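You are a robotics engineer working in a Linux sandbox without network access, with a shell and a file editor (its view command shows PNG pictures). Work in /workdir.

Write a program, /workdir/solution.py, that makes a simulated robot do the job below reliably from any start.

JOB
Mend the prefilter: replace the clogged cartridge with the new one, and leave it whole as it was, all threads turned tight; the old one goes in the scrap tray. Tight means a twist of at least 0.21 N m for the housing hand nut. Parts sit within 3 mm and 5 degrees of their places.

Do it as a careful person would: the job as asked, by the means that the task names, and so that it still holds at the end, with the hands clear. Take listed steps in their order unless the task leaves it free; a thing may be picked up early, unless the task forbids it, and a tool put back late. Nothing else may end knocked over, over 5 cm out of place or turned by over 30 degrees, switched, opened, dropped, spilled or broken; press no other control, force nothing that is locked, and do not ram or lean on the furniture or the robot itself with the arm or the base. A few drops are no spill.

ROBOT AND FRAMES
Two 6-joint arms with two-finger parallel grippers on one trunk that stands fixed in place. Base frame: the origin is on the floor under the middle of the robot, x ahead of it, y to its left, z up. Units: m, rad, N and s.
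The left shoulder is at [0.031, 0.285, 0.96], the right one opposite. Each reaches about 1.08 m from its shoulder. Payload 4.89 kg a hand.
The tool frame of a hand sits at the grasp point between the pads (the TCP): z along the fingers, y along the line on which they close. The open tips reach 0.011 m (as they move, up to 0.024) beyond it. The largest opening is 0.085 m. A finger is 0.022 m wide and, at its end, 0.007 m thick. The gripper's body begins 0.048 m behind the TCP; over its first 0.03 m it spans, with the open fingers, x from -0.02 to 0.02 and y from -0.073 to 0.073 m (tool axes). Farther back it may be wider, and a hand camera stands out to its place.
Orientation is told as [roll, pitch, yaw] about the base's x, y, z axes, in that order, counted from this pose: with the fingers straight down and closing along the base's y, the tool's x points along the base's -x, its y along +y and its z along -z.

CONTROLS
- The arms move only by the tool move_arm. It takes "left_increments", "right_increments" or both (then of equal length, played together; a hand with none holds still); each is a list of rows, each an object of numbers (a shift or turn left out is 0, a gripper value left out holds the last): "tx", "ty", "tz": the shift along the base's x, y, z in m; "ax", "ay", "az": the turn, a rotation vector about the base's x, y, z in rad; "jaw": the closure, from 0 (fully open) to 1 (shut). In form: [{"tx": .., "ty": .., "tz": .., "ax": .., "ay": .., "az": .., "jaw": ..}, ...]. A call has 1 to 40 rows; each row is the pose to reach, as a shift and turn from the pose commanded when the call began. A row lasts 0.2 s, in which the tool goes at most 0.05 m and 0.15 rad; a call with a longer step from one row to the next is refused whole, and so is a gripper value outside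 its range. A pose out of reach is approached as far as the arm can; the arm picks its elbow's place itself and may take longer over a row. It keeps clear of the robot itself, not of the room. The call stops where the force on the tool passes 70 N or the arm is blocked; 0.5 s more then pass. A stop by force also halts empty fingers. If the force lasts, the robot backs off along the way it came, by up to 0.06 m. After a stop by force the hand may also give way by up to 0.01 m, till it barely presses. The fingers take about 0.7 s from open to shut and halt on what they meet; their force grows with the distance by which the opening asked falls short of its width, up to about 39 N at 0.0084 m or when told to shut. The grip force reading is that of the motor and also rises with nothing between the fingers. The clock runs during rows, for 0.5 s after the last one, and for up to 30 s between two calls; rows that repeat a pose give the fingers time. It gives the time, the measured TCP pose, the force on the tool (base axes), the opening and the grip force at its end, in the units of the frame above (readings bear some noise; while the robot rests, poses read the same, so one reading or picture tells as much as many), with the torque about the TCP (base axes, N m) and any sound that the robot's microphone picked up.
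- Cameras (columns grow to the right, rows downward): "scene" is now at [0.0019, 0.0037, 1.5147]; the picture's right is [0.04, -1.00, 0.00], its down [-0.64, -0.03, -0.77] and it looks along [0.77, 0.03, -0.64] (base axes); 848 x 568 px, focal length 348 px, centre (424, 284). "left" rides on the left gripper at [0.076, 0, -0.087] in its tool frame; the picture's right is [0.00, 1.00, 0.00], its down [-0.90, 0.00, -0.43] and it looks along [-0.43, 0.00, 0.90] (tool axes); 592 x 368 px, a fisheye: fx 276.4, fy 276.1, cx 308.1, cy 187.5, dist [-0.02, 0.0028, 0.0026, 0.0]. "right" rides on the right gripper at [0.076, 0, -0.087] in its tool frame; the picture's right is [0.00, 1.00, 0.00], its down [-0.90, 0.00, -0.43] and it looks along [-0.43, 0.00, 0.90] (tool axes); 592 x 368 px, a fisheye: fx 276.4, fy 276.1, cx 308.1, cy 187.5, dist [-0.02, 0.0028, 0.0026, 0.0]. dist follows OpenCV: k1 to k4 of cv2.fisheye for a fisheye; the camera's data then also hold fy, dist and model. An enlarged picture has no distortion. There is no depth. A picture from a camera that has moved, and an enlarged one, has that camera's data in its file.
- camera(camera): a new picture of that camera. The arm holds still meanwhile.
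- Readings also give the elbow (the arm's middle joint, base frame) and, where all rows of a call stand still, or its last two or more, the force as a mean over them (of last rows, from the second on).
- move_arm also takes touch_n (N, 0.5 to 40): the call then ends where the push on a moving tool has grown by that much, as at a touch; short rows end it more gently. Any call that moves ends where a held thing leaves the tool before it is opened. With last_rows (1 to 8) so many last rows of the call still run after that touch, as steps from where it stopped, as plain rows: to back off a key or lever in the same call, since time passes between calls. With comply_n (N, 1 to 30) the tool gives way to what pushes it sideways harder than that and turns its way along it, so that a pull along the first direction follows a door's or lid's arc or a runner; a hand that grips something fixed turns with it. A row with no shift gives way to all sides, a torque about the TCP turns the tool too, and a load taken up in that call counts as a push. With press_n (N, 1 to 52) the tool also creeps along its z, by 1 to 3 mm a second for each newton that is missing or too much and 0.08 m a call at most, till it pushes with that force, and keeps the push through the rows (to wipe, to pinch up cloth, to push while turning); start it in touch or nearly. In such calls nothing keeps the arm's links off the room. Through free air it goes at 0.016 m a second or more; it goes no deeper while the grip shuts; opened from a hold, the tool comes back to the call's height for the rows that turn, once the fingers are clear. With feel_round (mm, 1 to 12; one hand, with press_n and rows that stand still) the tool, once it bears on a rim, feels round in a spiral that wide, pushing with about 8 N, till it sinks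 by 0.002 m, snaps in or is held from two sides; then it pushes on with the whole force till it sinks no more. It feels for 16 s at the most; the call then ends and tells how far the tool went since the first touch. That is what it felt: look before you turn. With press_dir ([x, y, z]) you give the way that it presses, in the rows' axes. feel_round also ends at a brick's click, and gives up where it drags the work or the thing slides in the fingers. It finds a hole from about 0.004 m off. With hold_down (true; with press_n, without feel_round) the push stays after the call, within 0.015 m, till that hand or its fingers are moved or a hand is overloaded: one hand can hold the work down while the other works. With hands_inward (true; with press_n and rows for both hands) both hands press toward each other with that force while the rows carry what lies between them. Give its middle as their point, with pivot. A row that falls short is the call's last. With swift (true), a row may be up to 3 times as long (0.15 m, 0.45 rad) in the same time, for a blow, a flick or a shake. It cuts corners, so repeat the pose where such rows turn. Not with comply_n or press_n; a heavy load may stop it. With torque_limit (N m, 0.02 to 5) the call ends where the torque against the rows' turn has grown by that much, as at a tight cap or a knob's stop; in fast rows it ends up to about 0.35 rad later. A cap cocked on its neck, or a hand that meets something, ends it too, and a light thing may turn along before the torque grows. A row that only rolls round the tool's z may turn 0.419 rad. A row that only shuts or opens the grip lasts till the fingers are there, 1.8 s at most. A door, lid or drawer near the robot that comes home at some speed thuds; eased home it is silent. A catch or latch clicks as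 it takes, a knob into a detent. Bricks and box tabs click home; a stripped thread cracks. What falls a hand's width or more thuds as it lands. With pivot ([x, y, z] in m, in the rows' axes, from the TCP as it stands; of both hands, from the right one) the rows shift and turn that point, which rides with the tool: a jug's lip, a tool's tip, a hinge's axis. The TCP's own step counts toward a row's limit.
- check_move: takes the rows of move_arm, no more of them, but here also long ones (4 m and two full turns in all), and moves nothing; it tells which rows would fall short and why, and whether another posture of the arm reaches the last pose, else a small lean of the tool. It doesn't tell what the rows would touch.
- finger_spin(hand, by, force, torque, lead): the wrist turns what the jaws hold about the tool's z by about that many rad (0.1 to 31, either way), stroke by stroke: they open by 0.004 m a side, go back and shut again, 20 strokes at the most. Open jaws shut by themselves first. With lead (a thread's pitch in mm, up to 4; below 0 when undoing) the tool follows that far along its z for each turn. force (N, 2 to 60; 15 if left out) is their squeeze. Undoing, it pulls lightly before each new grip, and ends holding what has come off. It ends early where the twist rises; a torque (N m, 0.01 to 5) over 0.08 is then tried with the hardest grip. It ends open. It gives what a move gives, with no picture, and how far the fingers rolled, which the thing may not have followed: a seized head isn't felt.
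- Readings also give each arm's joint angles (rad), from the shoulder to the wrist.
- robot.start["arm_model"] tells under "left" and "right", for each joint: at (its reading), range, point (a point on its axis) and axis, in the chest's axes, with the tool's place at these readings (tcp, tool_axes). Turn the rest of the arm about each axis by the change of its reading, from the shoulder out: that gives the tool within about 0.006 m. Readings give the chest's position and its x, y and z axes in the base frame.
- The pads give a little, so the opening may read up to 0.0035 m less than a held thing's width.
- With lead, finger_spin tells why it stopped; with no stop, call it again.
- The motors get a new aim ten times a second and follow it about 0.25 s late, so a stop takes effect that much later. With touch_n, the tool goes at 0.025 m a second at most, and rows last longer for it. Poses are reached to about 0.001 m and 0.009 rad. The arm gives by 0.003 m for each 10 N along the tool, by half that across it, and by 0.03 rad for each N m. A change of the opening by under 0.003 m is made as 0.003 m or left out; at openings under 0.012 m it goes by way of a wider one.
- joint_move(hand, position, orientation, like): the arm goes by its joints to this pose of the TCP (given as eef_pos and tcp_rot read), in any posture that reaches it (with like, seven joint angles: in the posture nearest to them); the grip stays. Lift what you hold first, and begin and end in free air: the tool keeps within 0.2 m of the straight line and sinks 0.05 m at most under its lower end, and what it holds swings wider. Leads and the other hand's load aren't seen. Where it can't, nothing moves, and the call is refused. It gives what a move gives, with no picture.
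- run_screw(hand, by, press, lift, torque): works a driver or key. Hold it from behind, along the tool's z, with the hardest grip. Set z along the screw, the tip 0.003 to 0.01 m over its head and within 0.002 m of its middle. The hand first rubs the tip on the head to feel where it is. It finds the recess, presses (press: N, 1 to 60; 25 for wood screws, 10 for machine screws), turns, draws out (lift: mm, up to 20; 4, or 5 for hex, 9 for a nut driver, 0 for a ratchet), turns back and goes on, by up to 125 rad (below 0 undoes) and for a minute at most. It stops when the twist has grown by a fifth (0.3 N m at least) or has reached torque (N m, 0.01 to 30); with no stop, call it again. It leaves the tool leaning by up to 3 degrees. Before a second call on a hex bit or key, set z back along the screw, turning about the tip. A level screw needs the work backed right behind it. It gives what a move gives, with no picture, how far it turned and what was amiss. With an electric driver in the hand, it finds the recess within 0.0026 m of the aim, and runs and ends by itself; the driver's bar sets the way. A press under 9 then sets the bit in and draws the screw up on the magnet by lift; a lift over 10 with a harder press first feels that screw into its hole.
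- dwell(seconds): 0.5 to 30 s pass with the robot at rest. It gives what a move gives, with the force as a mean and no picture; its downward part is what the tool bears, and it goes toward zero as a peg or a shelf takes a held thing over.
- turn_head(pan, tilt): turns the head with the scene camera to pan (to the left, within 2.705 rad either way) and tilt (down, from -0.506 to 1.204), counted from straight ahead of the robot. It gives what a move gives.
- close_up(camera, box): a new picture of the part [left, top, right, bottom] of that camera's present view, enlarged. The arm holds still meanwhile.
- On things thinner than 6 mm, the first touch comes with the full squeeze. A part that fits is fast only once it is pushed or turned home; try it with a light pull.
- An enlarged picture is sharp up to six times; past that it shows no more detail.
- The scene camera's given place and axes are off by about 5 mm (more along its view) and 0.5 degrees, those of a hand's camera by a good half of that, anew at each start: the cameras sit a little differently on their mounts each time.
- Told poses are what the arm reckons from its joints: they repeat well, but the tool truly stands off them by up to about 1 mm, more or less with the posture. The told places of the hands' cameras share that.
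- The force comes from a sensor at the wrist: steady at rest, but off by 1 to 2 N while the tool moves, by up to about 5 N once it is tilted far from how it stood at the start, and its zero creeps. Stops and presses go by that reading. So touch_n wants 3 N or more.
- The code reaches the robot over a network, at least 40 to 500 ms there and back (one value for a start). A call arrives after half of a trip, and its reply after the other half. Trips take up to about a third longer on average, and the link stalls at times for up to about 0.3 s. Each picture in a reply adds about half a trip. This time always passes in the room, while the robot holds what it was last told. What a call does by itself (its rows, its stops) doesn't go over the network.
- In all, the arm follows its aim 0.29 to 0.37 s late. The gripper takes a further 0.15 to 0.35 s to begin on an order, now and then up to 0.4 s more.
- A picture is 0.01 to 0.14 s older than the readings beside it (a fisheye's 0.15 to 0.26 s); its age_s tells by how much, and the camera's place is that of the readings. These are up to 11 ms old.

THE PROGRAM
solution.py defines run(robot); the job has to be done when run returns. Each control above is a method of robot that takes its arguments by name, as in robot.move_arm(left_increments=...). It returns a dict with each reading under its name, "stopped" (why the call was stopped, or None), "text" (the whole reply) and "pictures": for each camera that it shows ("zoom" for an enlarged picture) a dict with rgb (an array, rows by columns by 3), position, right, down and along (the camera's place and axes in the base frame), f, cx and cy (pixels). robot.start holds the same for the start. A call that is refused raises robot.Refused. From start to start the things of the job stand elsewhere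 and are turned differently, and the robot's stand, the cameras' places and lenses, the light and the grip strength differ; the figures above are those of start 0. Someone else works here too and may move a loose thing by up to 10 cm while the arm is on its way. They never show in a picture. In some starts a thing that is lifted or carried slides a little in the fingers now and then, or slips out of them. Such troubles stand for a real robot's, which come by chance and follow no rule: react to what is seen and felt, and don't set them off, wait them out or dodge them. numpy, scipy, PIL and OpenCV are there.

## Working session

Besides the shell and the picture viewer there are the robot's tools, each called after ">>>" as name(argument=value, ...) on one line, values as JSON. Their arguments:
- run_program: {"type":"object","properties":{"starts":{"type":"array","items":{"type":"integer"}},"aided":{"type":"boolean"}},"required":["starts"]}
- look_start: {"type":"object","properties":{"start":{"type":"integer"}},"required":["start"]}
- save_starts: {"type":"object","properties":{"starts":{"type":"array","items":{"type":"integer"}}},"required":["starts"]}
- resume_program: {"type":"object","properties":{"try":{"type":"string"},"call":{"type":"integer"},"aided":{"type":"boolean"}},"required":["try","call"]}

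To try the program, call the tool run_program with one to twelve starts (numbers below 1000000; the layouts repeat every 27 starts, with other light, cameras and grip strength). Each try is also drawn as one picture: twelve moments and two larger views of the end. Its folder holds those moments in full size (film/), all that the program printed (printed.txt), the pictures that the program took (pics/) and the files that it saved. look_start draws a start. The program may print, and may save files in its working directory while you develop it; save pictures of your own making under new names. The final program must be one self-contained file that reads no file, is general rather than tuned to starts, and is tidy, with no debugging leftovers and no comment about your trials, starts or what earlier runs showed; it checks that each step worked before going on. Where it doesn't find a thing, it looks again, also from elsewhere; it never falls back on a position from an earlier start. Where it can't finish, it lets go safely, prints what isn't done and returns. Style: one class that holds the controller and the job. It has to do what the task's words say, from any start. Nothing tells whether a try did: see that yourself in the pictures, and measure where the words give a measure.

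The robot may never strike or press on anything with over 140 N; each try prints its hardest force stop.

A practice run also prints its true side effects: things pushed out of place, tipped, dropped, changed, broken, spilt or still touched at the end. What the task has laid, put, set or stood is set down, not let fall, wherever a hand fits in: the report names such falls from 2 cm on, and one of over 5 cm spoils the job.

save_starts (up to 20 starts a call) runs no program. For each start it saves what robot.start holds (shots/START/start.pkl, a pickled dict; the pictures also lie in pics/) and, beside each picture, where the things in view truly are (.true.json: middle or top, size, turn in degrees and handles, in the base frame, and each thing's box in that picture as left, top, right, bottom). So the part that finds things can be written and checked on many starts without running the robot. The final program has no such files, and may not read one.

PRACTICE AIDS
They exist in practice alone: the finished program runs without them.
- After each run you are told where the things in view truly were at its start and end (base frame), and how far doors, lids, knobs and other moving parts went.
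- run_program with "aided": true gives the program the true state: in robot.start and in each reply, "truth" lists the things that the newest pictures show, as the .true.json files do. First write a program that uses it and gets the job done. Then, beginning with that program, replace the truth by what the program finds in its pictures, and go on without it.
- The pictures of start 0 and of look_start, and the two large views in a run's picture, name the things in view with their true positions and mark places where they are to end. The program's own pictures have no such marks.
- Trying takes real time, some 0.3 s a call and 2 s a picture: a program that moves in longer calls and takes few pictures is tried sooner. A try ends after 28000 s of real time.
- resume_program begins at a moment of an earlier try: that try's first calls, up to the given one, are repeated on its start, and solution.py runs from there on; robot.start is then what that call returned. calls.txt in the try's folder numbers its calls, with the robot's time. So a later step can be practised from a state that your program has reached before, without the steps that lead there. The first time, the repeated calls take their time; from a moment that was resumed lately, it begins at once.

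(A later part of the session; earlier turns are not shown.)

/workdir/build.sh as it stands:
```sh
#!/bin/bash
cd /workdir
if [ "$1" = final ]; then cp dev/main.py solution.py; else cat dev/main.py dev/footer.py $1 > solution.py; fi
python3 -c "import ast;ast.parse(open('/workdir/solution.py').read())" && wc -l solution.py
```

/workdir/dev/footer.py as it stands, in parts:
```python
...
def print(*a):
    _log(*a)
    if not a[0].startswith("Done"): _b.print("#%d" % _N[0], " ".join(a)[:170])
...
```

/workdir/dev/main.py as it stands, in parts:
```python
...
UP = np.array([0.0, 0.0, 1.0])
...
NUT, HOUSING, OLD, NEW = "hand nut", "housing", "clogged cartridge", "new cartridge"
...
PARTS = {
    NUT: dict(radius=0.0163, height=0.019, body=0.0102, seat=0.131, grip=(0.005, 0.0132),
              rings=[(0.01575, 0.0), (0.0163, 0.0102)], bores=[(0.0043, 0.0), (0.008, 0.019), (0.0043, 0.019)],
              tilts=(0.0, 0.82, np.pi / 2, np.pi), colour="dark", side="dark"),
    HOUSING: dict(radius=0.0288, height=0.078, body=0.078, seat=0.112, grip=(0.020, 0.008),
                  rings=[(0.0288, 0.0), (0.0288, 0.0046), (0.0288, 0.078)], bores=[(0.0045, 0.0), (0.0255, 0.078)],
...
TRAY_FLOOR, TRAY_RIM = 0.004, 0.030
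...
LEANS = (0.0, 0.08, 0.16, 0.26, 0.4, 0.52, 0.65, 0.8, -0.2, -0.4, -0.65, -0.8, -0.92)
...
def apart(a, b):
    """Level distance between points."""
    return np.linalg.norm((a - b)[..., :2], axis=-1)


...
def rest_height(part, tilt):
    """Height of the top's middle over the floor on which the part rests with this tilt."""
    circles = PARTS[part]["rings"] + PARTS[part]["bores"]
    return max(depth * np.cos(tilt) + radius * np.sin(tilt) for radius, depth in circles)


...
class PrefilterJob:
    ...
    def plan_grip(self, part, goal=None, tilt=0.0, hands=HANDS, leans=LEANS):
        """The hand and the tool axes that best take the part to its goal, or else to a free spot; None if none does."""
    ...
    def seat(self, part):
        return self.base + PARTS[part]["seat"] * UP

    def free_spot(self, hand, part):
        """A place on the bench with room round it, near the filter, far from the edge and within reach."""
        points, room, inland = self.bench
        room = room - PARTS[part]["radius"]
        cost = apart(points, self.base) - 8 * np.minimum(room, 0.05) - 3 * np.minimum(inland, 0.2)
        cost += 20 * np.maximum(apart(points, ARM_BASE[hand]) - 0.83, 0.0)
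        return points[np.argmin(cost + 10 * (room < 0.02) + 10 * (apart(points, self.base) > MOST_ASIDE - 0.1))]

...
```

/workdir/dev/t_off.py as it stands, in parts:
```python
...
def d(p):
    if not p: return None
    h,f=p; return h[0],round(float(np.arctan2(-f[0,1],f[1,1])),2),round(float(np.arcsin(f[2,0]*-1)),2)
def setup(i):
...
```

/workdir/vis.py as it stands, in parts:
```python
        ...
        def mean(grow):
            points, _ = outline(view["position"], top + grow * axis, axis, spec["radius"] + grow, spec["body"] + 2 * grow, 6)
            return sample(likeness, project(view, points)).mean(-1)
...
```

```bash
cd /workdir && sed -n 760,1070p dev/main.py; cat dev/t_off.py dev/footer.py dev/drops.py dev/seg.sh dev/ed.py
```

```text
                self.places[part] = pose
            for other in PARTS:
                if camera == "scene" and other != part and not self.on_rod(other):
                    sight = self.search_bench(camera, view, other)
                    if sight:
                        self.places[other] = sight
            if pose and self.tray is not None:
                self.rest()
                return
        self.places.pop(part, None)
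        raise RuntimeError(f"the {part if self.tray is not None else 'scrap tray'} is not to be seen")

    # ------------------------------------------------------------------ the thread

    def plumb(self, hand, roll):
        """Tool axes straight down over the rod, with the last joint at this roll."""
        frame = attitude(0.0, 0.0)
        return attitude(roll - self.wrist(hand, self.base, frame)[1], 0.0)

    def sweep(self, hand, angle, climb, first=(), last=(), **options):
        """Rolls the plumb tool about its own axis while it climbs; tells whether it was stopped."""
        count = int(abs(angle) / 0.4) + 1
        steps = np.outer([*np.arange(1, count + 1) / count, 1.0], [0, 0, climb, 0, 0, angle])
        return self.play(hand, [*steps, *(steps[-1] + [0, 0, lift, 0, 0, 0] for lift in last)], first, **options)

    def roll_to(self, hand, roll, first=()):
        self.sweep(hand, roll - self.wrist(hand, *self.pose(hand))[1], 0.0, first)

    def regrip(self, hand, roll, top):
        """Opens, winds the wrist back to roll and shuts on the nut again, whose top is at this height."""
        self.roll_to(hand, roll, first=[{"jaw": 0.48}])
        aim = grip_point(NUT, np.r_[self.base[:2], top], UP, attitude(0.0, 0.0))
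        if np.linalg.norm(self.pose(hand)[0] - aim) > 0.0007:
            self.go(hand, aim, self.plumb(hand, roll))
        self.set_jaws(hand, 0.0)
        if not 0.026 < self.readings[hand + "_grip_width"] < 0.036:
            raise RuntimeError("the fingers miss the nut")

    def unscrew(self, hand, top):
        """Undoes the nut stroke by stroke until a light pull lifts it."""
        lead = PITCH * STROKE / (2 * np.pi)
        for _ in range(12):
            self.regrip(hand, -STROKE / 2, top)
            slack = self.readings[hand + "_contact_force"][2]
            start = self.pose(hand)[0][2]
            if self.sweep(hand, STROKE, lead, last=[0.002] * 3):
                raise RuntimeError("the nut does not turn")
            top = min(top + lead, self.seat(NUT)[2] + THREAD_LENGTH)
            pull = slack - self.readings[hand + "_contact_force"][2]
            if pull < 2.5 and self.pose(hand)[0][2] - start > lead + 0.001:
                if self.feel_to(hand, self.pose(hand)[0] + 0.014 * UP, 6.0) < 0.004:
                    return
        raise RuntimeError("the nut does not come off")

    def screw_down(self, hand, top):
        """Runs the nut down its thread with long sweeps, and tightens it with short, careful strokes."""
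        lead = PITCH * STROKE / (2 * np.pi)
        while top > self.seat(NUT)[2] + 0.003:
            self.regrip(hand, STROKE / 2, top)
            starting = top > self.seat(NUT)[2] + THREAD_LENGTH - 0.003
            if self.sweep(hand, -STROKE, -lead - 0.001 * starting, torque_limit=0.12):
                break
            top -= lead
        self.regrip(hand, 1.5, top)
        if not any(self.tighten(hand, 12.0) and self.tighten(hand, 1.5) for _ in range(4)):
            raise RuntimeError("the nut does not come tight")

    def tighten(self, hand, angle):
        reply = self.call("finger_spin", hand=hand, by=angle, lead=PITCH * 1000, torque=TWIST)
        return "rose to the torque" in (reply["stopped"] or "")

    # ------------------------------------------------------------------ handling parts

    def approach(self, part, plan):
        """Brings an open hand round the part, looking again on the way; gives the hand."""
        if not plan:
            raise RuntimeError(f"the {part} is out of reach")
        hand, frame = plan
        top, axis = self.places[part]
        fixed, swings = self.on_rod(part), self.wobble(part, axis)
        hover = max(extent(part, top, axis)[1], self.base[2] + ROD_TIP * fixed) + 0.04
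        position = grip_point(part, top, axis, frame)
        self.set_jaws(hand, open_width(part))
        self.travel(hand, position, frame)
        self.descend(hand, np.r_[position[:2], hover])
        seen, turned = self.measure(hand, part, top, axis, (0.01, 0.01, 0.01) if fixed else (0.016, 0.016, 0.003), swings)
        if not is_vertical(axis):
            frame = Rotation.from_rotvec(np.angle(complex(*turned[:2]) / complex(*axis[:2])) * UP).as_matrix() @ frame
        position = grip_point(part, seen, turned, frame)
        self.go(hand, np.r_[position[:2], hover], frame, within=0.002)
        self.descend(hand, position)
        top, axis = self.measure(hand, part, seen, turned, (0.006, 0.006, 0.002), np.minimum(swings, 0.05))
        if apart(top, self.base) < 0.002:
            top[:2] = self.base[:2]
        self.places[part] = (top, axis)
        self.go(hand, grip_point(part, top, axis, frame), frame, within=0.0007)
        return hand

    def descend(self, hand, position):
        if self.pose(hand)[0][2] > position[2] + 0.003 and self.feel_to(hand, position, 5.0) > 0.004:
            raise RuntimeError(f"the {hand} hand meets something on its way down")

    def lift(self, hand, part):
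        """Takes the part that the open hand stands round, and lifts it clear."""
        top, axis = self.places[part]
        position, frame = self.pose(hand)
        hold = (hand, part, frame.T @ (top - position) * [1, 0, 1], unit(frame.T @ axis * [1, 0, 1]))
        if part == NUT and self.on_rod(NUT):
            self.unscrew(hand, top[2])
            self.held = hold
        else:
            self.set_jaws(hand, 0.0)
            self.held = hold
            self.check_hold()
            if self.feel_to(hand, position + 0.015 * UP, 20.0) > 0.006:
                self.release()
                raise RuntimeError(f"the {part} is stuck")
        self.rise(hand, self.travel_height(frame, self.held))
        self.check_hold()

    def carry(self, top, gap, tilt=0.0):
        """Carries the held part until it hangs gap short of its place."""
        hand, part, point, axis = self.held
        self.places[part] = (top, UP)
        _, position, frame = self.stance(hand, part, (point, axis), top, tilt, self.obstacles(part))
        if position is None:
            raise RuntimeError(f"the {hand} hand cannot take the {part} to its place")
        self.places[part] = (position + frame @ point, frame @ axis)
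        self.travel(hand, position + gap * UP, frame)
        self.descend(hand, position + (gap + 0.005) * UP)

    def line_up(self, gap, within=0.003):
        """Measures the hold and sets the part square over its place; gives the tool's position for that place."""
        self.inspect_hold()
        hand, part, point, axis = self.held
        top, wanted = self.places[part]
        frame = self.pose(hand)[1]
        frame = Rotation.from_rotvec(np.cross(frame @ axis, wanted)).as_matrix() @ frame
        self.go(hand, top - frame @ point + gap * UP, frame, within=within)
        return top - frame @ point

    def release(self):
        hand, part = self.held[:2]
        self.set_jaws(hand, open_width(part))
        self.held = None

    def set_down(self, floor, tilt=0.0):
        """Brings the held part to rest on a point of the bench or of the tray."""
        hand, part = self.held[:2]
        self.carry(floor + rest_height(part, tilt) * UP, 0.02, tilt)
        if abs(self.feel_to(hand, self.line_up(0.02) - 0.012 * UP, 4.0) - 0.012) > 0.005:
            raise RuntimeError(f"the {part} does not come to rest where it should")
        self.check_hold()
        self.release()
        if tilt == 0:
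            self.upset.discard(part)

    def park(self, tilt=0.0):
        self.set_down(self.free_spot(*self.held[:2]), tilt)

    def stand_up(self, part):
        """Moves a fallen or far part to a free spot, as nearly upright as one grip can bring it."""
        for tilt in PARTS[part]["tilts"]:
            plan = self.plan_grip(part, tilt=tilt)
            if plan or tilt == resting_tilt(part, self.places[part][1]):
                break
        self.lift(self.approach(part, plan), part)
        self.park(tilt)

    def slide_on(self):
        """Lowers the held part over the rod; where it catches, it is lined up anew and then feels for the hole."""
        hand, part = self.held[:2]
        top = self.seat(part) + THREAD_LENGTH * (part == NUT) * UP
        gap = self.base[2] + ROD_TIP + 0.012 + PARTS[part]["height"] - top[2]
        self.carry(top, gap)
        for caught in range(4):
            position = self.line_up(gap, 0.003 if caught else 0.001)
            if self.feel_to(hand, position - 0.004 * UP, 5.0) > 0.0065 and caught:
                self.play(hand, np.zeros((3, 6)), press_n=8, feel_round=4, press_dir=[0, 0, -1])
            gap = self.pose(hand)[0][2] - position[2] + 0.004
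            if gap < 0.0065:
                break
        else:
            raise RuntimeError(f"the {part} does not go over the rod")
        self.check_hold()
        if part != NUT:
            self.feel_to(hand, self.pose(hand)[0] - 0.006 * UP, 12.0)
        self.release()

    def put_away(self):
        """Puts the held part down on a free spot or, failing that, right where it is."""
        hand, part, _, axis = self.held
        tilt = resting_tilt(part, self.pose(hand)[1] @ axis)
        for tries_left in (2, 1, 0):
            if not self.held or self.readings[hand + "_grip_width"] < 0.015:
                break
            try:
                if tries_left:
                    self.rise(hand, self.travel_height(self.pose(hand)[1], self.held))
                    self.map_bench(self.overview())
                    return self.park(tilt)
                self.feel_to(hand, np.r_[self.pose(hand)[0][:2], self.base[2] + FINGER_TIP], 4.0)
            except RuntimeError as trouble:
                print(f"Could not yet put the {part} down: {trouble}")
        self.upset.add(part)
        self.held = None

    def let_go(self):
        if self.held:
            self.put_away()
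        for hand in HANDS:
            if self.readings[hand + "_finger_force"] > 5:
                self.set_jaws(hand, self.readings[hand + "_grip_width"] + 0.016)

    # ------------------------------------------------------------------ the job

    def in_tray(self, part):
        top, axis = self.places[part]
        middle = tuple(map(float, top - 0.5 * PARTS[part]["height"] * axis))
        return cv2.pointPolygonTest(self.tray[:, :2].astype(np.float32), middle[:2], True) > 0.012

    def stands_at(self, hand, part, top, tolerance):
        """Draws the hand back and looks whether the part stands upright at top."""
        self.rise(hand, max(top[2], self.base[2] + ROD_TIP * self.on_rod(part)) + 0.04)
        return np.linalg.norm(self.measure(hand, part, top, UP, (0.008, 0.008, 0.008))[0] - top) < tolerance

    def take_off(self, part):
        self.survey(part)
        if self.on_rod(part):
            hand = self.approach(part, self.plan_grip(part, leans=[0.0] if part == NUT else LEANS))
            self.lift(hand, part)
            self.park()
            return self.stands_at(hand, part, self.places[part][0], 0.008)
        if self.in_tray(part):
            self.stand_up(part)
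            self.survey(part)
        return not self.in_tray(part)

    def scrap(self):
        self.survey(OLD)
        if self.in_tray(OLD):
            return True
        floor, tilt = self.tray.mean(0) + (TRAY_FLOOR - TRAY_RIM) * UP, resting_tilt(OLD, self.places[OLD][1])
        plan = self.plan_grip(OLD, floor + rest_height(OLD, tilt) * UP, tilt)
        if plan:
            self.lift(self.approach(OLD, plan), OLD)
            self.set_down(floor, tilt)
        else:
            self.stand_up(OLD)
        self.survey(OLD)
        return self.in_tray(OLD)

    def put_on(self, part):
        for _ in range(5):
            self.survey(part)
            upright = resting_tilt(part, self.places[part][1]) == 0
            plan = upright and self.plan_grip(part, self.seat(part), leans=[0.0] if part == NUT else LEANS)
            if plan:
                break
            self.stand_up(part)
        hand = self.approach(part, plan)
        threaded = part == NUT and self.on_rod(NUT) and self.places[NUT][0][2] < self.seat(NUT)[2] + THREAD_LENGTH + 0.002
        if not threaded:
            self.lift(hand, part)
            self.slide_on()
        if part == NUT:
            self.screw_down(hand, self.places[NUT][0][2])
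        return self.stands_at(hand, part, self.seat(part), 0.0025)

    def run(self):
        steps = [
            ("find the filter", self.find_filter),
            ("check the second hand's camera", self.calibrate_other_hand),
            ("undo the hand nut", lambda: self.take_off(NUT)),
            ("take the housing off", lambda: self.take_off(HOUSING)),
            ("put the clogged cartridge in the scrap tray", self.scrap),
            ("fit the new cartridge", lambda: self.put_on(NEW)),
            ("put the housing back", lambda: self.put_on(HOUSING)),
            ("screw the hand nut tight", lambda: self.put_on(NUT)),
        ]
        undone, blocked = [], False
        for name, step in steps:
            if blocked or not self.attempt(name, step):
                undone.append(name)
                blocked = blocked or step != self.scrap or self.on_rod(OLD)
        self.attempt("take the hands clear", lambda: self.rest() or True)
        if undone:
            print("Not done:", "; ".join(undone))

    def attempt(self, name, step):
        for _ in range(5):
            try:
                self.let_go()
                if step():
                    print("Done:", name)
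                    return True
                print(f"Could not yet {name}: the check afterwards failed")
            except (RuntimeError, self.robot.Refused) as trouble:
                print(f"Could not yet {name}: {trouble}")
        return False


def run(robot):
    PrefilterJob(robot).run()
import sys; sys.path[:0]=['/workdir/dev','/workdir']
from main import *
from col import load
import time,main; main.GOOD_FIT=0.25
class Fake:
    def __init__(s,st): s.start=st
    def camera(s,camera): return dict(pictures={camera:s.start['pictures'][camera]})
    def close_up(s,camera,box):
        v=s.start['pictures'][camera]; l,t,r,b=box; k=min(848/(r-l),568/(b-t))
        im=cv2.resize(v['rgb'][t:b,l:r],None,fx=k,fy=k,interpolation=cv2.INTER_CUBIC)
        return dict(pictures={'zoom':dict(v,rgb=im,f=v['f']*k,cx=(v['cx']-l)*k,cy=(v['cy']-t)*k)})
def d(p):
    if not p: return None
    h,f=p; return h[0],round(float(np.arctan2(-f[0,1],f[1,1])),2),round(float(np.arcsin(f[2,0]*-1)),2)
def setup(i):
    s,th=load(i); j=PrefilterJob(Fake(s))
    H=np.array(th['filter housing']['centre']); H[2]=.852
    o=j.spot_filter()
    j.base=H-.112*UP
    j.places={p:(j.seat(p),UP) for p in (OLD,HOUSING,NUT)}
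    v=j.overview(); j.map_bench(v); j.find_tray(v); c=j.search_bench('scene',v,NEW)
    C=np.array(th['new cartridge']['centre']); C[2]=.804
    j.places[NEW]=(C,UP)
    return j,o is not None and np.round((o-H)*1e3),c and np.round((c[0]-C)*1e3)
if __name__=='__main__':
  for i in range(0,27,int(sys.argv[1])):
    j,o,c=setup(i); t0=time.time()
    p=j.plan_grip(NUT,leans=[0.]); q=j.plan_grip(HOUSING)
    print(i,o,c,'nut',d(p),np.round(j.free_spot(p[0],NUT)-j.base,2)[:2],'hous',d(q),np.round(j.free_spot(q[0],HOUSING)-j.base,2)[:2],'old',d(j.plan_grip(OLD,j.tray.mean(0)+.04*UP)),'new',d(j.plan_grip(NEW,j.seat(NEW))),round(time.time()-t0,1))


# ---- development logging ----
import time as _time, traceback as _tb
_NAMES = {NUT: "housing hand nut", HOUSING: "filter housing", OLD: "clogged cartridge", NEW: "new cartridge"}
_T = {}
_N = [0]
_r = lambda v, n=4: np.round(np.asarray(v, float), n).tolist()
_LOG = open("log.txt", "w")
def _log(*a):
    _LOG.write(" ".join(map(str, a)) + "\n"); _LOG.flush()
import builtins as _b
def print(*a):
    _log(*a)
    if not a[0].startswith("Done"): _b.print("#%d" % _N[0], " ".join(a)[:170])
def _truth_top(part):
    t = _T.get(_NAMES[part])
    return None if t is None else np.array([t["centre"][0], t["centre"][1], t["foot_top_z"][1]])
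def _wrap():
    P = PrefilterJob
    call, fit, match = P.call, P.fit, P.match
    def call2(self, control, **a):
        rep = call(self, control, **a)
        _N[0] += 1
        for t in rep.get("truth") or []:
            _T[t["name"]] = t
        who = [f.name for f in _tb.extract_stack()[:-1] if f.name not in ("run", "attempt", "<lambda>", "play", "move", "<module>", "call2") and hasattr(P, f.name)]
        h = a.get("hand") or ("left" if "left_increments" in a else "right" if "right_increments" in a else None)
        s = "#%d %s %s" % (_N[0], rep.get("time_s", ""), ">".join(who[-3:]))
        if h:
            g = lambda k: rep.get(h + k)
            s += " %s p%s r%s F%s Tz%s w%s" % (h[0].upper(), g("_eef_pos"), g("_tcp_rot"), g("_contact_force"), g("_wrist_torque")[2], g("_grip_width"))
            extra = [l for l in rep["text"].split("\n") if not l.startswith(("left_", "right_", "chest", "head", "time_s", "left joints", "right joints")) and l != rep["stopped"] and not l.startswith("stops so far")]
            if rep["stopped"]: s += " STOP " + rep["stopped"][:90]
            if extra: s += " " + str(extra)
        else:
            s += " %s %s" % (control, a)
        _log(s.replace(", ", ","))
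        return rep
    def fit2(self, view, part, tops, axes, freedom):
        o = fit(self, view, part, tops, axes, freedom)
        t = _truth_top(part)
        _log("     fit", part, _r(o[0]), "axis", _r(o[1][:2], 3), "q %.2f" % o[2], "moved", _r((o[0] - tops.reshape(-1, 3).mean(0)) * 1e3, 1), "" if t is None else "ERR %s tilt %s" % (_r((o[0] - t) * 1e3, 1), _T[_NAMES[part]].get("tilt")))
        return o
    def match2(self, view, part, tops, axes, margin):
        o = match(self, view, part, tops, axes, margin)
        t = _truth_top(part)
        _log("     match", part, _r(o[0]), _r(o[1], 2), "score %.2f" % o[2], "" if t is None else "err %s" % _r((o[0] - t) * 1e3, 1))
        return o
    P.call, P.fit, P.match = call2, fit2, match2
    cal = P.calibrate
    def cal2(self, camera, seen, known):
        cal(self, camera, seen, known)
        _log("     calibrate", camera, _r(self.camera_errors[camera] * 1e3, 2), "base", _r(self.base))
    P.calibrate = cal2
    ft = P.find_tray
    def ft2(self, view):
        o = ft(self, view)
        t = _T.get("scrap tray")
        _log("     tray", o, self.tray is not None and _r(self.tray.mean(0), 3), self.tray is not None and _r([apart(self.tray[0], self.tray[1]), apart(self.tray[1], self.tray[2])], 3), t and t["centre"], "pipes", self.pipes is not None and _r(self.pipes, 2))
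        return o
    P.find_tray = ft2
_wrap()


# ---- practice only: the fingers are opened in mid-carry to exercise the recovery ----
def _drops():
    P = PrefilterJob
    play, lift = P.play, P.lift
    S = dict(rng=None, armed=None, count={})
    def lift2(self, hand, part):
        if S["rng"] is None:
            S["rng"] = np.random.default_rng(int(abs(self.readings["left_eef_pos"][0] * 1e4 + self.base[1] * 1e6 + self.base[0] * 1e5)))
        key = (part, bool(self.on_rod(part)))
        S["armed"] = None
        if key not in S["count"]:
            S["count"][key] = 1
            if S["rng"].random() < _CHANCE[part]:
                S["armed"] = "travel" if key[1] or S["rng"].random() < 0.5 else "rise"
        return lift(self, hand, part)
    def play2(self, hand, steps, first=(), **options):
        names = [f.name for f in _tb.extract_stack()]
        if S["armed"] and self.held and len(steps) > 4 and ((S["armed"] == "rise" and names[-5:-3] == ["lift", "rise"]) or (S["armed"] == "travel" and "carry" in names and np.hypot(*steps[-1][:2]) > 0.05)):
            S["armed"] = None
            k = int(S["rng"].integers(0, max(len(steps) - 4, 1)))
            rows = [dict(zip(("tx", "ty", "tz", "ax", "ay", "az"), map(float, s))) for s in steps]
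            part = self.held[1]
            rows[k]["jaw"] = max(0.0, 1 - (2 * PARTS[part]["radius"] + 0.008) / OPENING)
            self.call("move_arm", **{hand + "_increments": rows})
            self.call("dwell", seconds=3)
            self.look("scene")
            t = _T[_NAMES[part]]
            self.held = None
            self.upset.add(part)
            raise RuntimeError(f"TEST DROP {part} row {k}/{len(steps)} -> {t['centre']} tilt {t.get('tilt')}")
        return play(self, hand, steps, first, **options)
    P.play, P.lift = play2, lift2
_CHANCE = {NUT: 0.6, HOUSING: 0.3, OLD: 0.5, NEW: 0.6}
_drops()
#!/bin/bash
# seg.sh run from to [width]
awk -v a=$2 -v b=$3 '/^#/{n=substr($1,2)+0} n>=a&&n<=b' /workdir/runs/$1/log.txt | grep -v "  match\|close_up\|  tray " | sed -E 's/ STOP stopped in row [0-9]+ \([a-z]+ hand\): / STOP /; s/the force on the tool changed by as much.*/touch/' | cut -c1-${4:-190}
class Ed:
    def __init__(s,f='/workdir/dev/main.py'): s.f=f; s.s=open(f).read()
    def sub(s,a,b,new):
        assert s.s.count(a)==1,(a,s.s.count(a))
        i=s.s.index(a); j=s.s.index(b,i+1); s.s=s.s[:i]+new+s.s[j:]
    def rep(s,a,b):
        assert s.s.count(a)==1,(a,s.s.count(a)); s.s=s.s.replace(a,b)
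    def save(s): open(s.f,'w').write(s.s)
```

```bash
cd /workdir && cat > dev/t_seq.py <<'E'
import sys; sys.path[:0]=['/workdir/dev','/workdir']
from t_off import *
def go(i):
    j,o,c=setup(i); out=[i]
    for part,leans in ((NUT,[0.]),(HOUSING,LEANS)):
        p=j.plan_grip(part,leans=leans); out.append(d(p))
        spot=j.free_spot(p[0],part); j.places[part]=(spot+rest_height(part,0)*UP,UP)
        # shrink room round the parked part
        pts,room,inl=j.bench; j.bench=(pts,np.minimum(room,np.maximum(apart(pts,spot)-PARTS[part]['radius'],0)),inl)
        out.append(np.round(spot-j.base,2)[:2].tolist())
    fl=j.tray.mean(0)+(TRAY_FLOOR-TRAY_RIM)*UP+rest_height(OLD,0)*UP
    out.append(d(j.plan_grip(OLD,fl))); j.places[OLD]=(fl,UP)
    for part,leans in ((NEW,LEANS),(HOUSING,LEANS),(NUT,[0.])):
        out.append(d(j.plan_grip(part,j.seat(part),leans=leans))); j.places[part]=(j.seat(part),UP)
    return out
for i in range(int(sys.argv[1]),27,2): print(*go(i),flush=True)
E
(python3 dev/t_seq.py 0 > /tmp/a0 2>&1 &  python3 dev/t_seq.py 1 > /tmp/a1 2>&1; wait); cat /tmp/a0 /tmp/a1 | sort -n | tr -d "'"
```

```text
0 (r, 0.31, -0.0) [0.02, -0.25] (r, 0.31, 0.08) [0.04, -0.34] (l, -0.31, 0.08) (r, 0.1, 0.08) (r, -0.1, 0.08) (r, -0.0, -0.0)
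1 (r, 0.31, -0.0) [0.03, -0.14] (r, 0.31, -0.0) [0.02, -0.27] (l, -0.42, -0.0) (r, 0.52, -0.0) (r, -0.0, -0.0) (r, 0.1, -0.0)
2 (l, -0.21, -0.0) [0.04, 0.36] (l, -0.21, -0.0) [-0.06, 0.14] (l, -0.21, 0.08) (r, 0.21, 0.26) (l, -0.1, -0.0) (l, 0.21, -0.0)
3 (r, 0.31, -0.0) [0.01, -0.15] (r, 0.31, 0.08) [0.01, -0.24] (l, -0.42, 0.16) (r, 0.21, -0.0) (r, -0.0, 0.08) (r, 0.1, -0.0)
4 (l, -0.42, -0.0) [0.06, 0.12] (r, 0.31, -0.0) [0.02, -0.15] (l, -0.42, -0.0) (r, -0.0, -0.0) (r, 0.1, -0.0) (l, -0.31, -0.0)
5 (l, -0.21, -0.0) [-0.07, -0.09] (l, -0.21, -0.0) [-0.08, 0.0] (l, -0.21, -0.0) (l, -0.1, -0.0) (l, -0.31, -0.0) (l, 0.21, -0.0)
6 (r, 0.42, -0.0) [0.08, -0.11] (r, 0.42, -0.0) [0.03, -0.19] (l, -0.42, -0.0) (r, 0.42, -0.0) (r, 0.1, -0.0) (r, 0.21, -0.0)
7 (r, 0.31, -0.0) [0.02, -0.24] (r, 0.31, -0.0) [0.12, -0.26] (l, -0.42, -0.0) (r, 0.1, -0.0) (r, -0.0, -0.0) (r, -0.0, -0.0)
8 (l, -0.31, -0.0) [0.05, 0.13] (l, -0.31, -0.0) [-0.07, 0.12] (l, -0.31, -0.0) (l, -0.52, -0.0) (l, -0.21, -0.0) (l, -0.21, -0.0)
9 (l, -0.31, -0.0) [0.04, 0.31] (l, -0.31, 0.08) [0.03, 0.41] (l, -0.31, 0.08) (r, 0.21, 0.16) (l, 0.21, 0.08) (l, 0.1, -0.0)
10 (r, 0.21, -0.0) [0.07, -0.14] (r, 0.21, -0.0) [0.02, -0.23] (r, 0.21, 0.16) (r, 0.1, -0.0) (r, -0.1, -0.0) (r, -0.0, -0.0)
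11 (l, -0.31, -0.0) [0.09, 0.33] (l, -0.31, -0.0) [0.03, 0.41] (l, -0.31, -0.0) (l, -0.52, -0.0) (l, 0.21, -0.0) (l, 0.1, -0.0)
12 (r, 0.31, -0.0) [0.05, -0.13] (r, 0.31, -0.0) [0.04, -0.3] (l, -0.42, 0.08) (r, -0.0, -0.0) (r, -0.1, -0.0) (r, 0.1, -0.0)
13 (l, -0.21, -0.0) [0.02, 0.13] (l, -0.21, -0.0) [-0.05, 0.11] (l, -0.21, -0.0) (l, -0.94, 0.08) (l, -0.1, -0.0) (l, -0.94, -0.0)
14 (r, 0.21, -0.0) [0.07, -0.13] (r, 0.21, -0.0) [0.04, -0.22] (r, 0.21, 0.08) (r, 0.1, -0.0) (r, -0.1, -0.0) (r, 0.1, -0.0)
15 (r, 0.31, -0.0) [0.07, -0.23] (r, 0.31, -0.0) [0.01, -0.31] (l, -0.42, -0.0) (r, 0.21, -0.0) (r, -0.0, -0.0) (r, 0.1, -0.0)
16 (r, 0.31, -0.0) [0.05, -0.12] (r, 0.31, -0.0) [0.06, -0.3] (l, -0.42, 0.08) (r, 0.1, -0.0) (r, -0.1, -0.0) (r, 0.1, -0.0)
17 (l, -0.31, -0.0) [0.03, 0.38] (l, -0.31, 0.08) [-0.09, -0.07] (l, -0.31, 0.08) (r, 0.21, 0.26) (l, -0.42, 0.08) (l, 0.21, -0.0)
18 (r, 0.31, -0.0) [0.02, -0.16] (r, 0.31, 0.08) [0.04, -0.36] (l, -0.42, 0.16) (r, -0.0, -0.0) (r, -0.21, 0.08) (r, 0.1, -0.0)
19 (r, 0.21, -0.0) [0.04, -0.26] (r, 0.21, -0.0) [0.08, -0.35] (r, 0.21, 0.08) (r, -0.0, -0.0) (r, -0.21, -0.0) (r, -0.1, -0.0)
20 (r, 0.31, -0.0) [0.0, -0.26] (r, 0.31, 0.08) [0.04, -0.34] (l, -0.42, 0.16) (r, 0.1, -0.0) (r, -0.1, 0.08) (r, -0.0, -0.0)
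21 (l, -0.31, -0.0) [-0.0, 0.12] (l, -0.31, 0.08) [0.04, 0.41] (l, -0.31, 0.08) (r, 0.1, 0.16) (l, 0.21, 0.08) (l, -0.63, -0.0)
22 (r, 0.31, -0.0) [0.04, -0.14] (l, -0.42, -0.0) [0.06, 0.12] (l, -0.42, -0.0) (r, 0.1, -0.0) (l, -0.31, -0.0) (r, 0.1, -0.0)
23 (r, 0.31, -0.0) [0.03, -0.25] (r, 0.31, 0.08) [0.02, -0.34] (l, -0.42, 0.16) (r, 0.1, -0.0) (r, -0.1, 0.08) (r, -0.0, -0.0)
24 (r, 0.31, -0.0) [0.04, -0.24] (r, 0.31, -0.0) [0.08, -0.32] (l, -0.42, -0.0) (r, 0.21, -0.0) (r, -0.1, -0.0) (r, -0.0, -0.0)
25 (l, -0.31, -0.0) [0.0, 0.13] (l, -0.31, 0.08) [-0.09, 0.11] (l, -0.31, 0.08) (l, -0.52, 0.16) (l, -0.21, 0.08) (l, -0.84, -0.0)
26 (r, 0.31, -0.0) [0.03, -0.15] (r, 0.31, -0.0) [0.02, -0.35] (l, -0.42, -0.0) (r, -0.0, -0.0) (r, -0.1, -0.0) (r, 0.21, -0.0)
```

```bash
cd /workdir && ./build.sh
```

```text
1126 solution.py
```

>>> run_program(starts=[100,101,102,103,104,105,106,107,108,109,110,111])

```text
start 100: the program ran to its end; ended at 597 s after 286 calls; force stops 0; side effects: none; picture: runs/018_start100/film.png
truly, at the start (base frame, m): new cartridge middle [0.793, -0.267, 0.772], turned -146.0 degrees; filter housing middle [0.8, -0.11, 0.813], turned -90.0 degrees; housing hand nut middle [0.8, -0.11, 0.861], turned -90.0 degrees; scrap tray inside top [0.743, 0.115, 0.744], turned 7.0 degrees
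truly, at the end (base frame, m): new cartridge middle [0.8, -0.11, 0.806], turned -134.0 degrees; filter housing middle [0.801, -0.11, 0.813], turned -86.0 degrees; housing hand nut middle [0.8, -0.11, 0.861], turned 108.0 degrees; clogged cartridge middle [0.747, 0.117, 0.776], turned -77.0 degrees; scrap tray inside top [0.743, 0.115, 0.744], turned 7.0 degrees
#94 Could not yet take the housing off: the housing has slipped out of the fingers
#190 Could not yet put the housing back: the housing has slipped out of the fingers
#203 Could not yet put the housing back: the right camera does not find the housing where it should be

start 101: the program ran to its end; ended at 562 s after 241 calls; force stops 0; side effects: none; picture: runs/018_start101/film.png
truly, at the start (base frame, m): new cartridge middle [0.843, -0.211, 0.772], turned -149.0 degrees; filter housing middle [0.85, -0.06, 0.813], turned -90.0 degrees; housing hand nut middle [0.85, -0.06, 0.861], turned -90.0 degrees; scrap tray inside top [0.838, 0.134, 0.744], turned -21.0 degrees; scrap tray middle [0.838, 0.134, 0.755], turned -111.0 degrees
truly, at the end (base frame, m): new cartridge middle [0.85, -0.06, 0.806], turned -138.0 degrees; filter housing middle [0.85, -0.06, 0.813], turned -92.0 degrees; housing hand nut middle [0.85, -0.06, 0.861], turned 57.0 degrees; clogged cartridge middle [0.844, 0.137, 0.776], turned -86.0 degrees; scrap tray inside top [0.838, 0.134, 0.744], turned -21.0 degrees

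start 102: the program ran to its end; ended at 558 s after 244 calls; force stops 0; side effects: none; picture: runs/018_start102/film.png
truly, at the start (base frame, m): new cartridge middle [0.887, -0.226, 0.772], turned -26.0 degrees; filter housing middle [0.85, 0.04, 0.813], turned -90.0 degrees; housing hand nut middle [0.85, 0.04, 0.861], turned -90.0 degrees; scrap tray inside top [0.795, 0.281, 0.744], turned 7.0 degrees; scrap tray middle [0.795, 0.281, 0.755], turned -83.0 degrees
truly, at the end (base frame, m): new cartridge middle [0.85, 0.04, 0.806], turned -8.0 degrees; filter housing middle [0.85, 0.04, 0.813], turned -84.0 degrees; housing hand nut middle [0.85, 0.04, 0.861], turned 101.0 degrees; clogged cartridge middle [0.797, 0.282, 0.776], turned -72.0 degrees; scrap tray inside top [0.795, 0.281, 0.744], turned 7.0 degrees
#168 Could not yet put the housing back: the left camera does not find the housing where it should be

start 103: the program ran to its end; ended at 593 s after 237 calls; force stops 0; side effects: none; picture: runs/018_start103/film.png
truly, at the start (base frame, m): new cartridge middle [0.883, -0.163, 0.772], turned 112.0 degrees; filter housing middle [0.75, -0.06, 0.813], turned -90.0 degrees; housing hand nut middle [0.75, -0.06, 0.861], turned -90.0 degrees; scrap tray inside top [0.757, 0.188, 0.744], turned 18.0 degrees; scrap tray middle [0.757, 0.188, 0.755], turned -72.0 degrees
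truly, at the end (base frame, m): new cartridge middle [0.75, -0.06, 0.806], turned 124.0 degrees; filter housing middle [0.75, -0.06, 0.813], turned -91.0 degrees; housing hand nut middle [0.75, -0.06, 0.861], turned 110.0 degrees; clogged cartridge middle [0.762, 0.187, 0.776], turned -73.0 degrees; scrap tray inside top [0.757, 0.188, 0.744], turned 18.0 degrees

start 104: the program ran to its end; ended at 535 s after 234 calls; force stops 0; side effects: none; picture: runs/018_start104/film.png
truly, at the start (base frame, m): new cartridge middle [0.792, -0.212, 0.772], turned -87.0 degrees; filter housing middle [0.85, -0.06, 0.813], turned -90.0 degrees; housing hand nut middle [0.85, -0.06, 0.861], turned -90.0 degrees; scrap tray inside top [0.8, 0.13, 0.744], turned -12.0 degrees
truly, at the end (base frame, m): new cartridge middle [0.85, -0.06, 0.806], turned -76.0 degrees; filter housing middle [0.85, -0.06, 0.813], turned -89.0 degrees; housing hand nut middle [0.85, -0.06, 0.861], turned 115.0 degrees; clogged cartridge middle [0.804, 0.131, 0.776], turned -78.0 degrees; scrap tray inside top [0.8, 0.13, 0.744], turned -12.0 degrees

start 105: the program ran to its end; ended at 613 s after 235 calls; force stops 0; side effects: none; picture: runs/018_start105/film.png
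truly, at the start (base frame, m): new cartridge middle [0.817, -0.151, 0.772], turned 129.0 degrees; filter housing middle [0.8, -0.01, 0.813], turned -90.0 degrees; housing hand nut middle [0.8, -0.01, 0.861], turned -90.0 degrees; scrap tray inside top [0.773, 0.22, 0.744], turned -27.0 degrees; scrap tray middle [0.773, 0.22, 0.755], turned -117.0 degrees
truly, at the end (base frame, m): new cartridge middle [0.8, -0.01, 0.806], turned 135.0 degrees; filter housing middle [0.801, -0.01, 0.813], turned -90.0 degrees; housing hand nut middle [0.8, -0.01, 0.861], turned 113.0 degrees; clogged cartridge middle [0.777, 0.222, 0.776], turned -74.0 degrees; scrap tray inside top [0.773, 0.22, 0.744], turned -27.0 degrees

start 106: the program ran to its end; ended at 600 s after 260 calls; force stops 0; side effects: none; picture: runs/018_start106/film.png
truly, at the start (base frame, m): new cartridge middle [0.75, -0.132, 0.772], turned 149.0 degrees; filter housing middle [0.85, 0.04, 0.813], turned -90.0 degrees; housing hand nut middle [0.85, 0.04, 0.861], turned -90.0 degrees; scrap tray inside top [0.826, 0.295, 0.744], turned -8.0 degrees; scrap tray middle [0.826, 0.295, 0.755], turned -98.0 degrees
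truly, at the end (base frame, m): new cartridge middle [0.85, 0.04, 0.806], turned 162.0 degrees; filter housing middle [0.85, 0.04, 0.813], turned -91.0 degrees; housing hand nut middle [0.85, 0.04, 0.861], turned 111.0 degrees; clogged cartridge middle [0.831, 0.298, 0.776], turned -72.0 degrees; scrap tray inside top [0.826, 0.295, 0.744], turned -8.0 degrees

start 107: the program ran to its end; ended at 583 s after 238 calls; force stops 0; side effects: none; picture: runs/018_start107/film.png
truly, at the start (base frame, m): new cartridge middle [0.853, -0.264, 0.772], turned 118.0 degrees; filter housing middle [0.8, -0.01, 0.813], turned -90.0 degrees; housing hand nut middle [0.8, -0.01, 0.861], turned -90.0 degrees; scrap tray inside top [0.798, 0.176, 0.744], turned 7.0 degrees; scrap tray middle [0.798, 0.176, 0.755], turned -83.0 degrees
truly, at the end (base frame, m): new cartridge middle [0.8, -0.01, 0.806], turned 136.0 degrees; filter housing middle [0.801, -0.01, 0.813], turned -90.0 degrees; housing hand nut middle [0.8, -0.01, 0.861], turned 102.0 degrees; clogged cartridge middle [0.8, 0.178, 0.776], turned -72.0 degrees; scrap tray inside top [0.798, 0.176, 0.744], turned 7.0 degrees

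start 108: the program ran to its end; ended at 540 s after 235 calls; force stops 0; side effects: none; picture: runs/018_start108/film.png
truly, at the start (base frame, m): new cartridge middle [0.877, -0.168, 0.772], turned 56.0 degrees; filter housing middle [0.85, -0.01, 0.813], turned -90.0 degrees; housing hand nut middle [0.85, -0.01, 0.861], turned -90.0 degrees; scrap tray inside top [0.829, 0.178, 0.744], turned -6.0 degrees
truly, at the end (base frame, m): new cartridge middle [0.85, -0.01, 0.806], turned 69.0 degrees; filter housing middle [0.85, -0.01, 0.813], turned -90.0 degrees; housing hand nut middle [0.85, -0.01, 0.861], turned 133.0 degrees; clogged cartridge middle [0.833, 0.181, 0.776], turned -78.0 degrees; scrap tray inside top [0.829, 0.178, 0.744], turned -6.0 degrees

start 109: the program ran to its end; ended at 549 s after 264 calls; force stops 0; side effects: none; picture: runs/018_start109/film.png
truly, at the start (base frame, m): new cartridge middle [0.739, 0.08, 0.772], turned -155.0 degrees; filter housing middle [0.8, -0.01, 0.813], turned -90.0 degrees; housing hand nut middle [0.8, -0.01, 0.861], turned -90.0 degrees; scrap tray inside top [0.806, 0.257, 0.744], turned 12.0 degrees; scrap tray middle [0.806, 0.257, 0.755], turned -78.0 degrees
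truly, at the end (base frame, m): new cartridge middle [0.8, -0.01, 0.806], turned -166.0 degrees; filter housing middle [0.8, -0.009, 0.813], turned -89.0 degrees; housing hand nut middle [0.8, -0.01, 0.861], turned 97.0 degrees; clogged cartridge middle [0.806, 0.259, 0.776], turned -68.0 degrees; scrap tray inside top [0.806, 0.257, 0.744], turned 12.0 degrees
#153 Could not yet put the clogged cartridge in the scrap tray: the clogged cartridge is not to be seen

start 110: the program ran to its end; ended at 569 s after 245 calls; force stops 0; side effects: none; picture: runs/018_start110/film.png
truly, at the start (base frame, m): new cartridge middle [0.928, -0.109, 0.772], turned -105.0 degrees; filter housing middle [0.85, 0.09, 0.813], turned -90.0 degrees; housing hand nut middle [0.85, 0.09, 0.861], turned -90.0 degrees; scrap tray inside top [0.933, 0.272, 0.744], turned -4.0 degrees
truly, at the end (base frame, m): new cartridge middle [0.85, 0.09, 0.806], turned -94.0 degrees; filter housing middle [0.85, 0.09, 0.813], turned -90.0 degrees; housing hand nut middle [0.85, 0.09, 0.861], turned 110.0 degrees; clogged cartridge middle [0.935, 0.275, 0.776], turned -78.0 degrees; scrap tray inside top [0.933, 0.272, 0.744], turned -4.0 degrees
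#143 Could not yet fit the new cartridge: the right camera does not find the new cartridge where it should be

start 111: the program ran to its end; ended at 600 s after 243 calls; force stops 0; side effects: none; picture: runs/018_start111/film.png
truly, at the start (base frame, m): new cartridge middle [0.747, -0.111, 0.772], turned -158.0 degrees; filter housing middle [0.85, -0.06, 0.813], turned -90.0 degrees; housing hand nut middle [0.85, -0.06, 0.861], turned -90.0 degrees; scrap tray inside top [0.853, 0.174, 0.744], turned 21.0 degrees
truly, at the end (base frame, m): new cartridge middle [0.85, -0.06, 0.806], turned -152.0 degrees; filter housing middle [0.85, -0.06, 0.813], turned -89.0 degrees; housing hand nut middle [0.85, -0.06, 0.861], turned 58.0 degrees; clogged cartridge middle [0.86, 0.173, 0.776], turned -73.0 degrees; scrap tray inside top [0.853, 0.174, 0.744], turned 21.0 degrees
```

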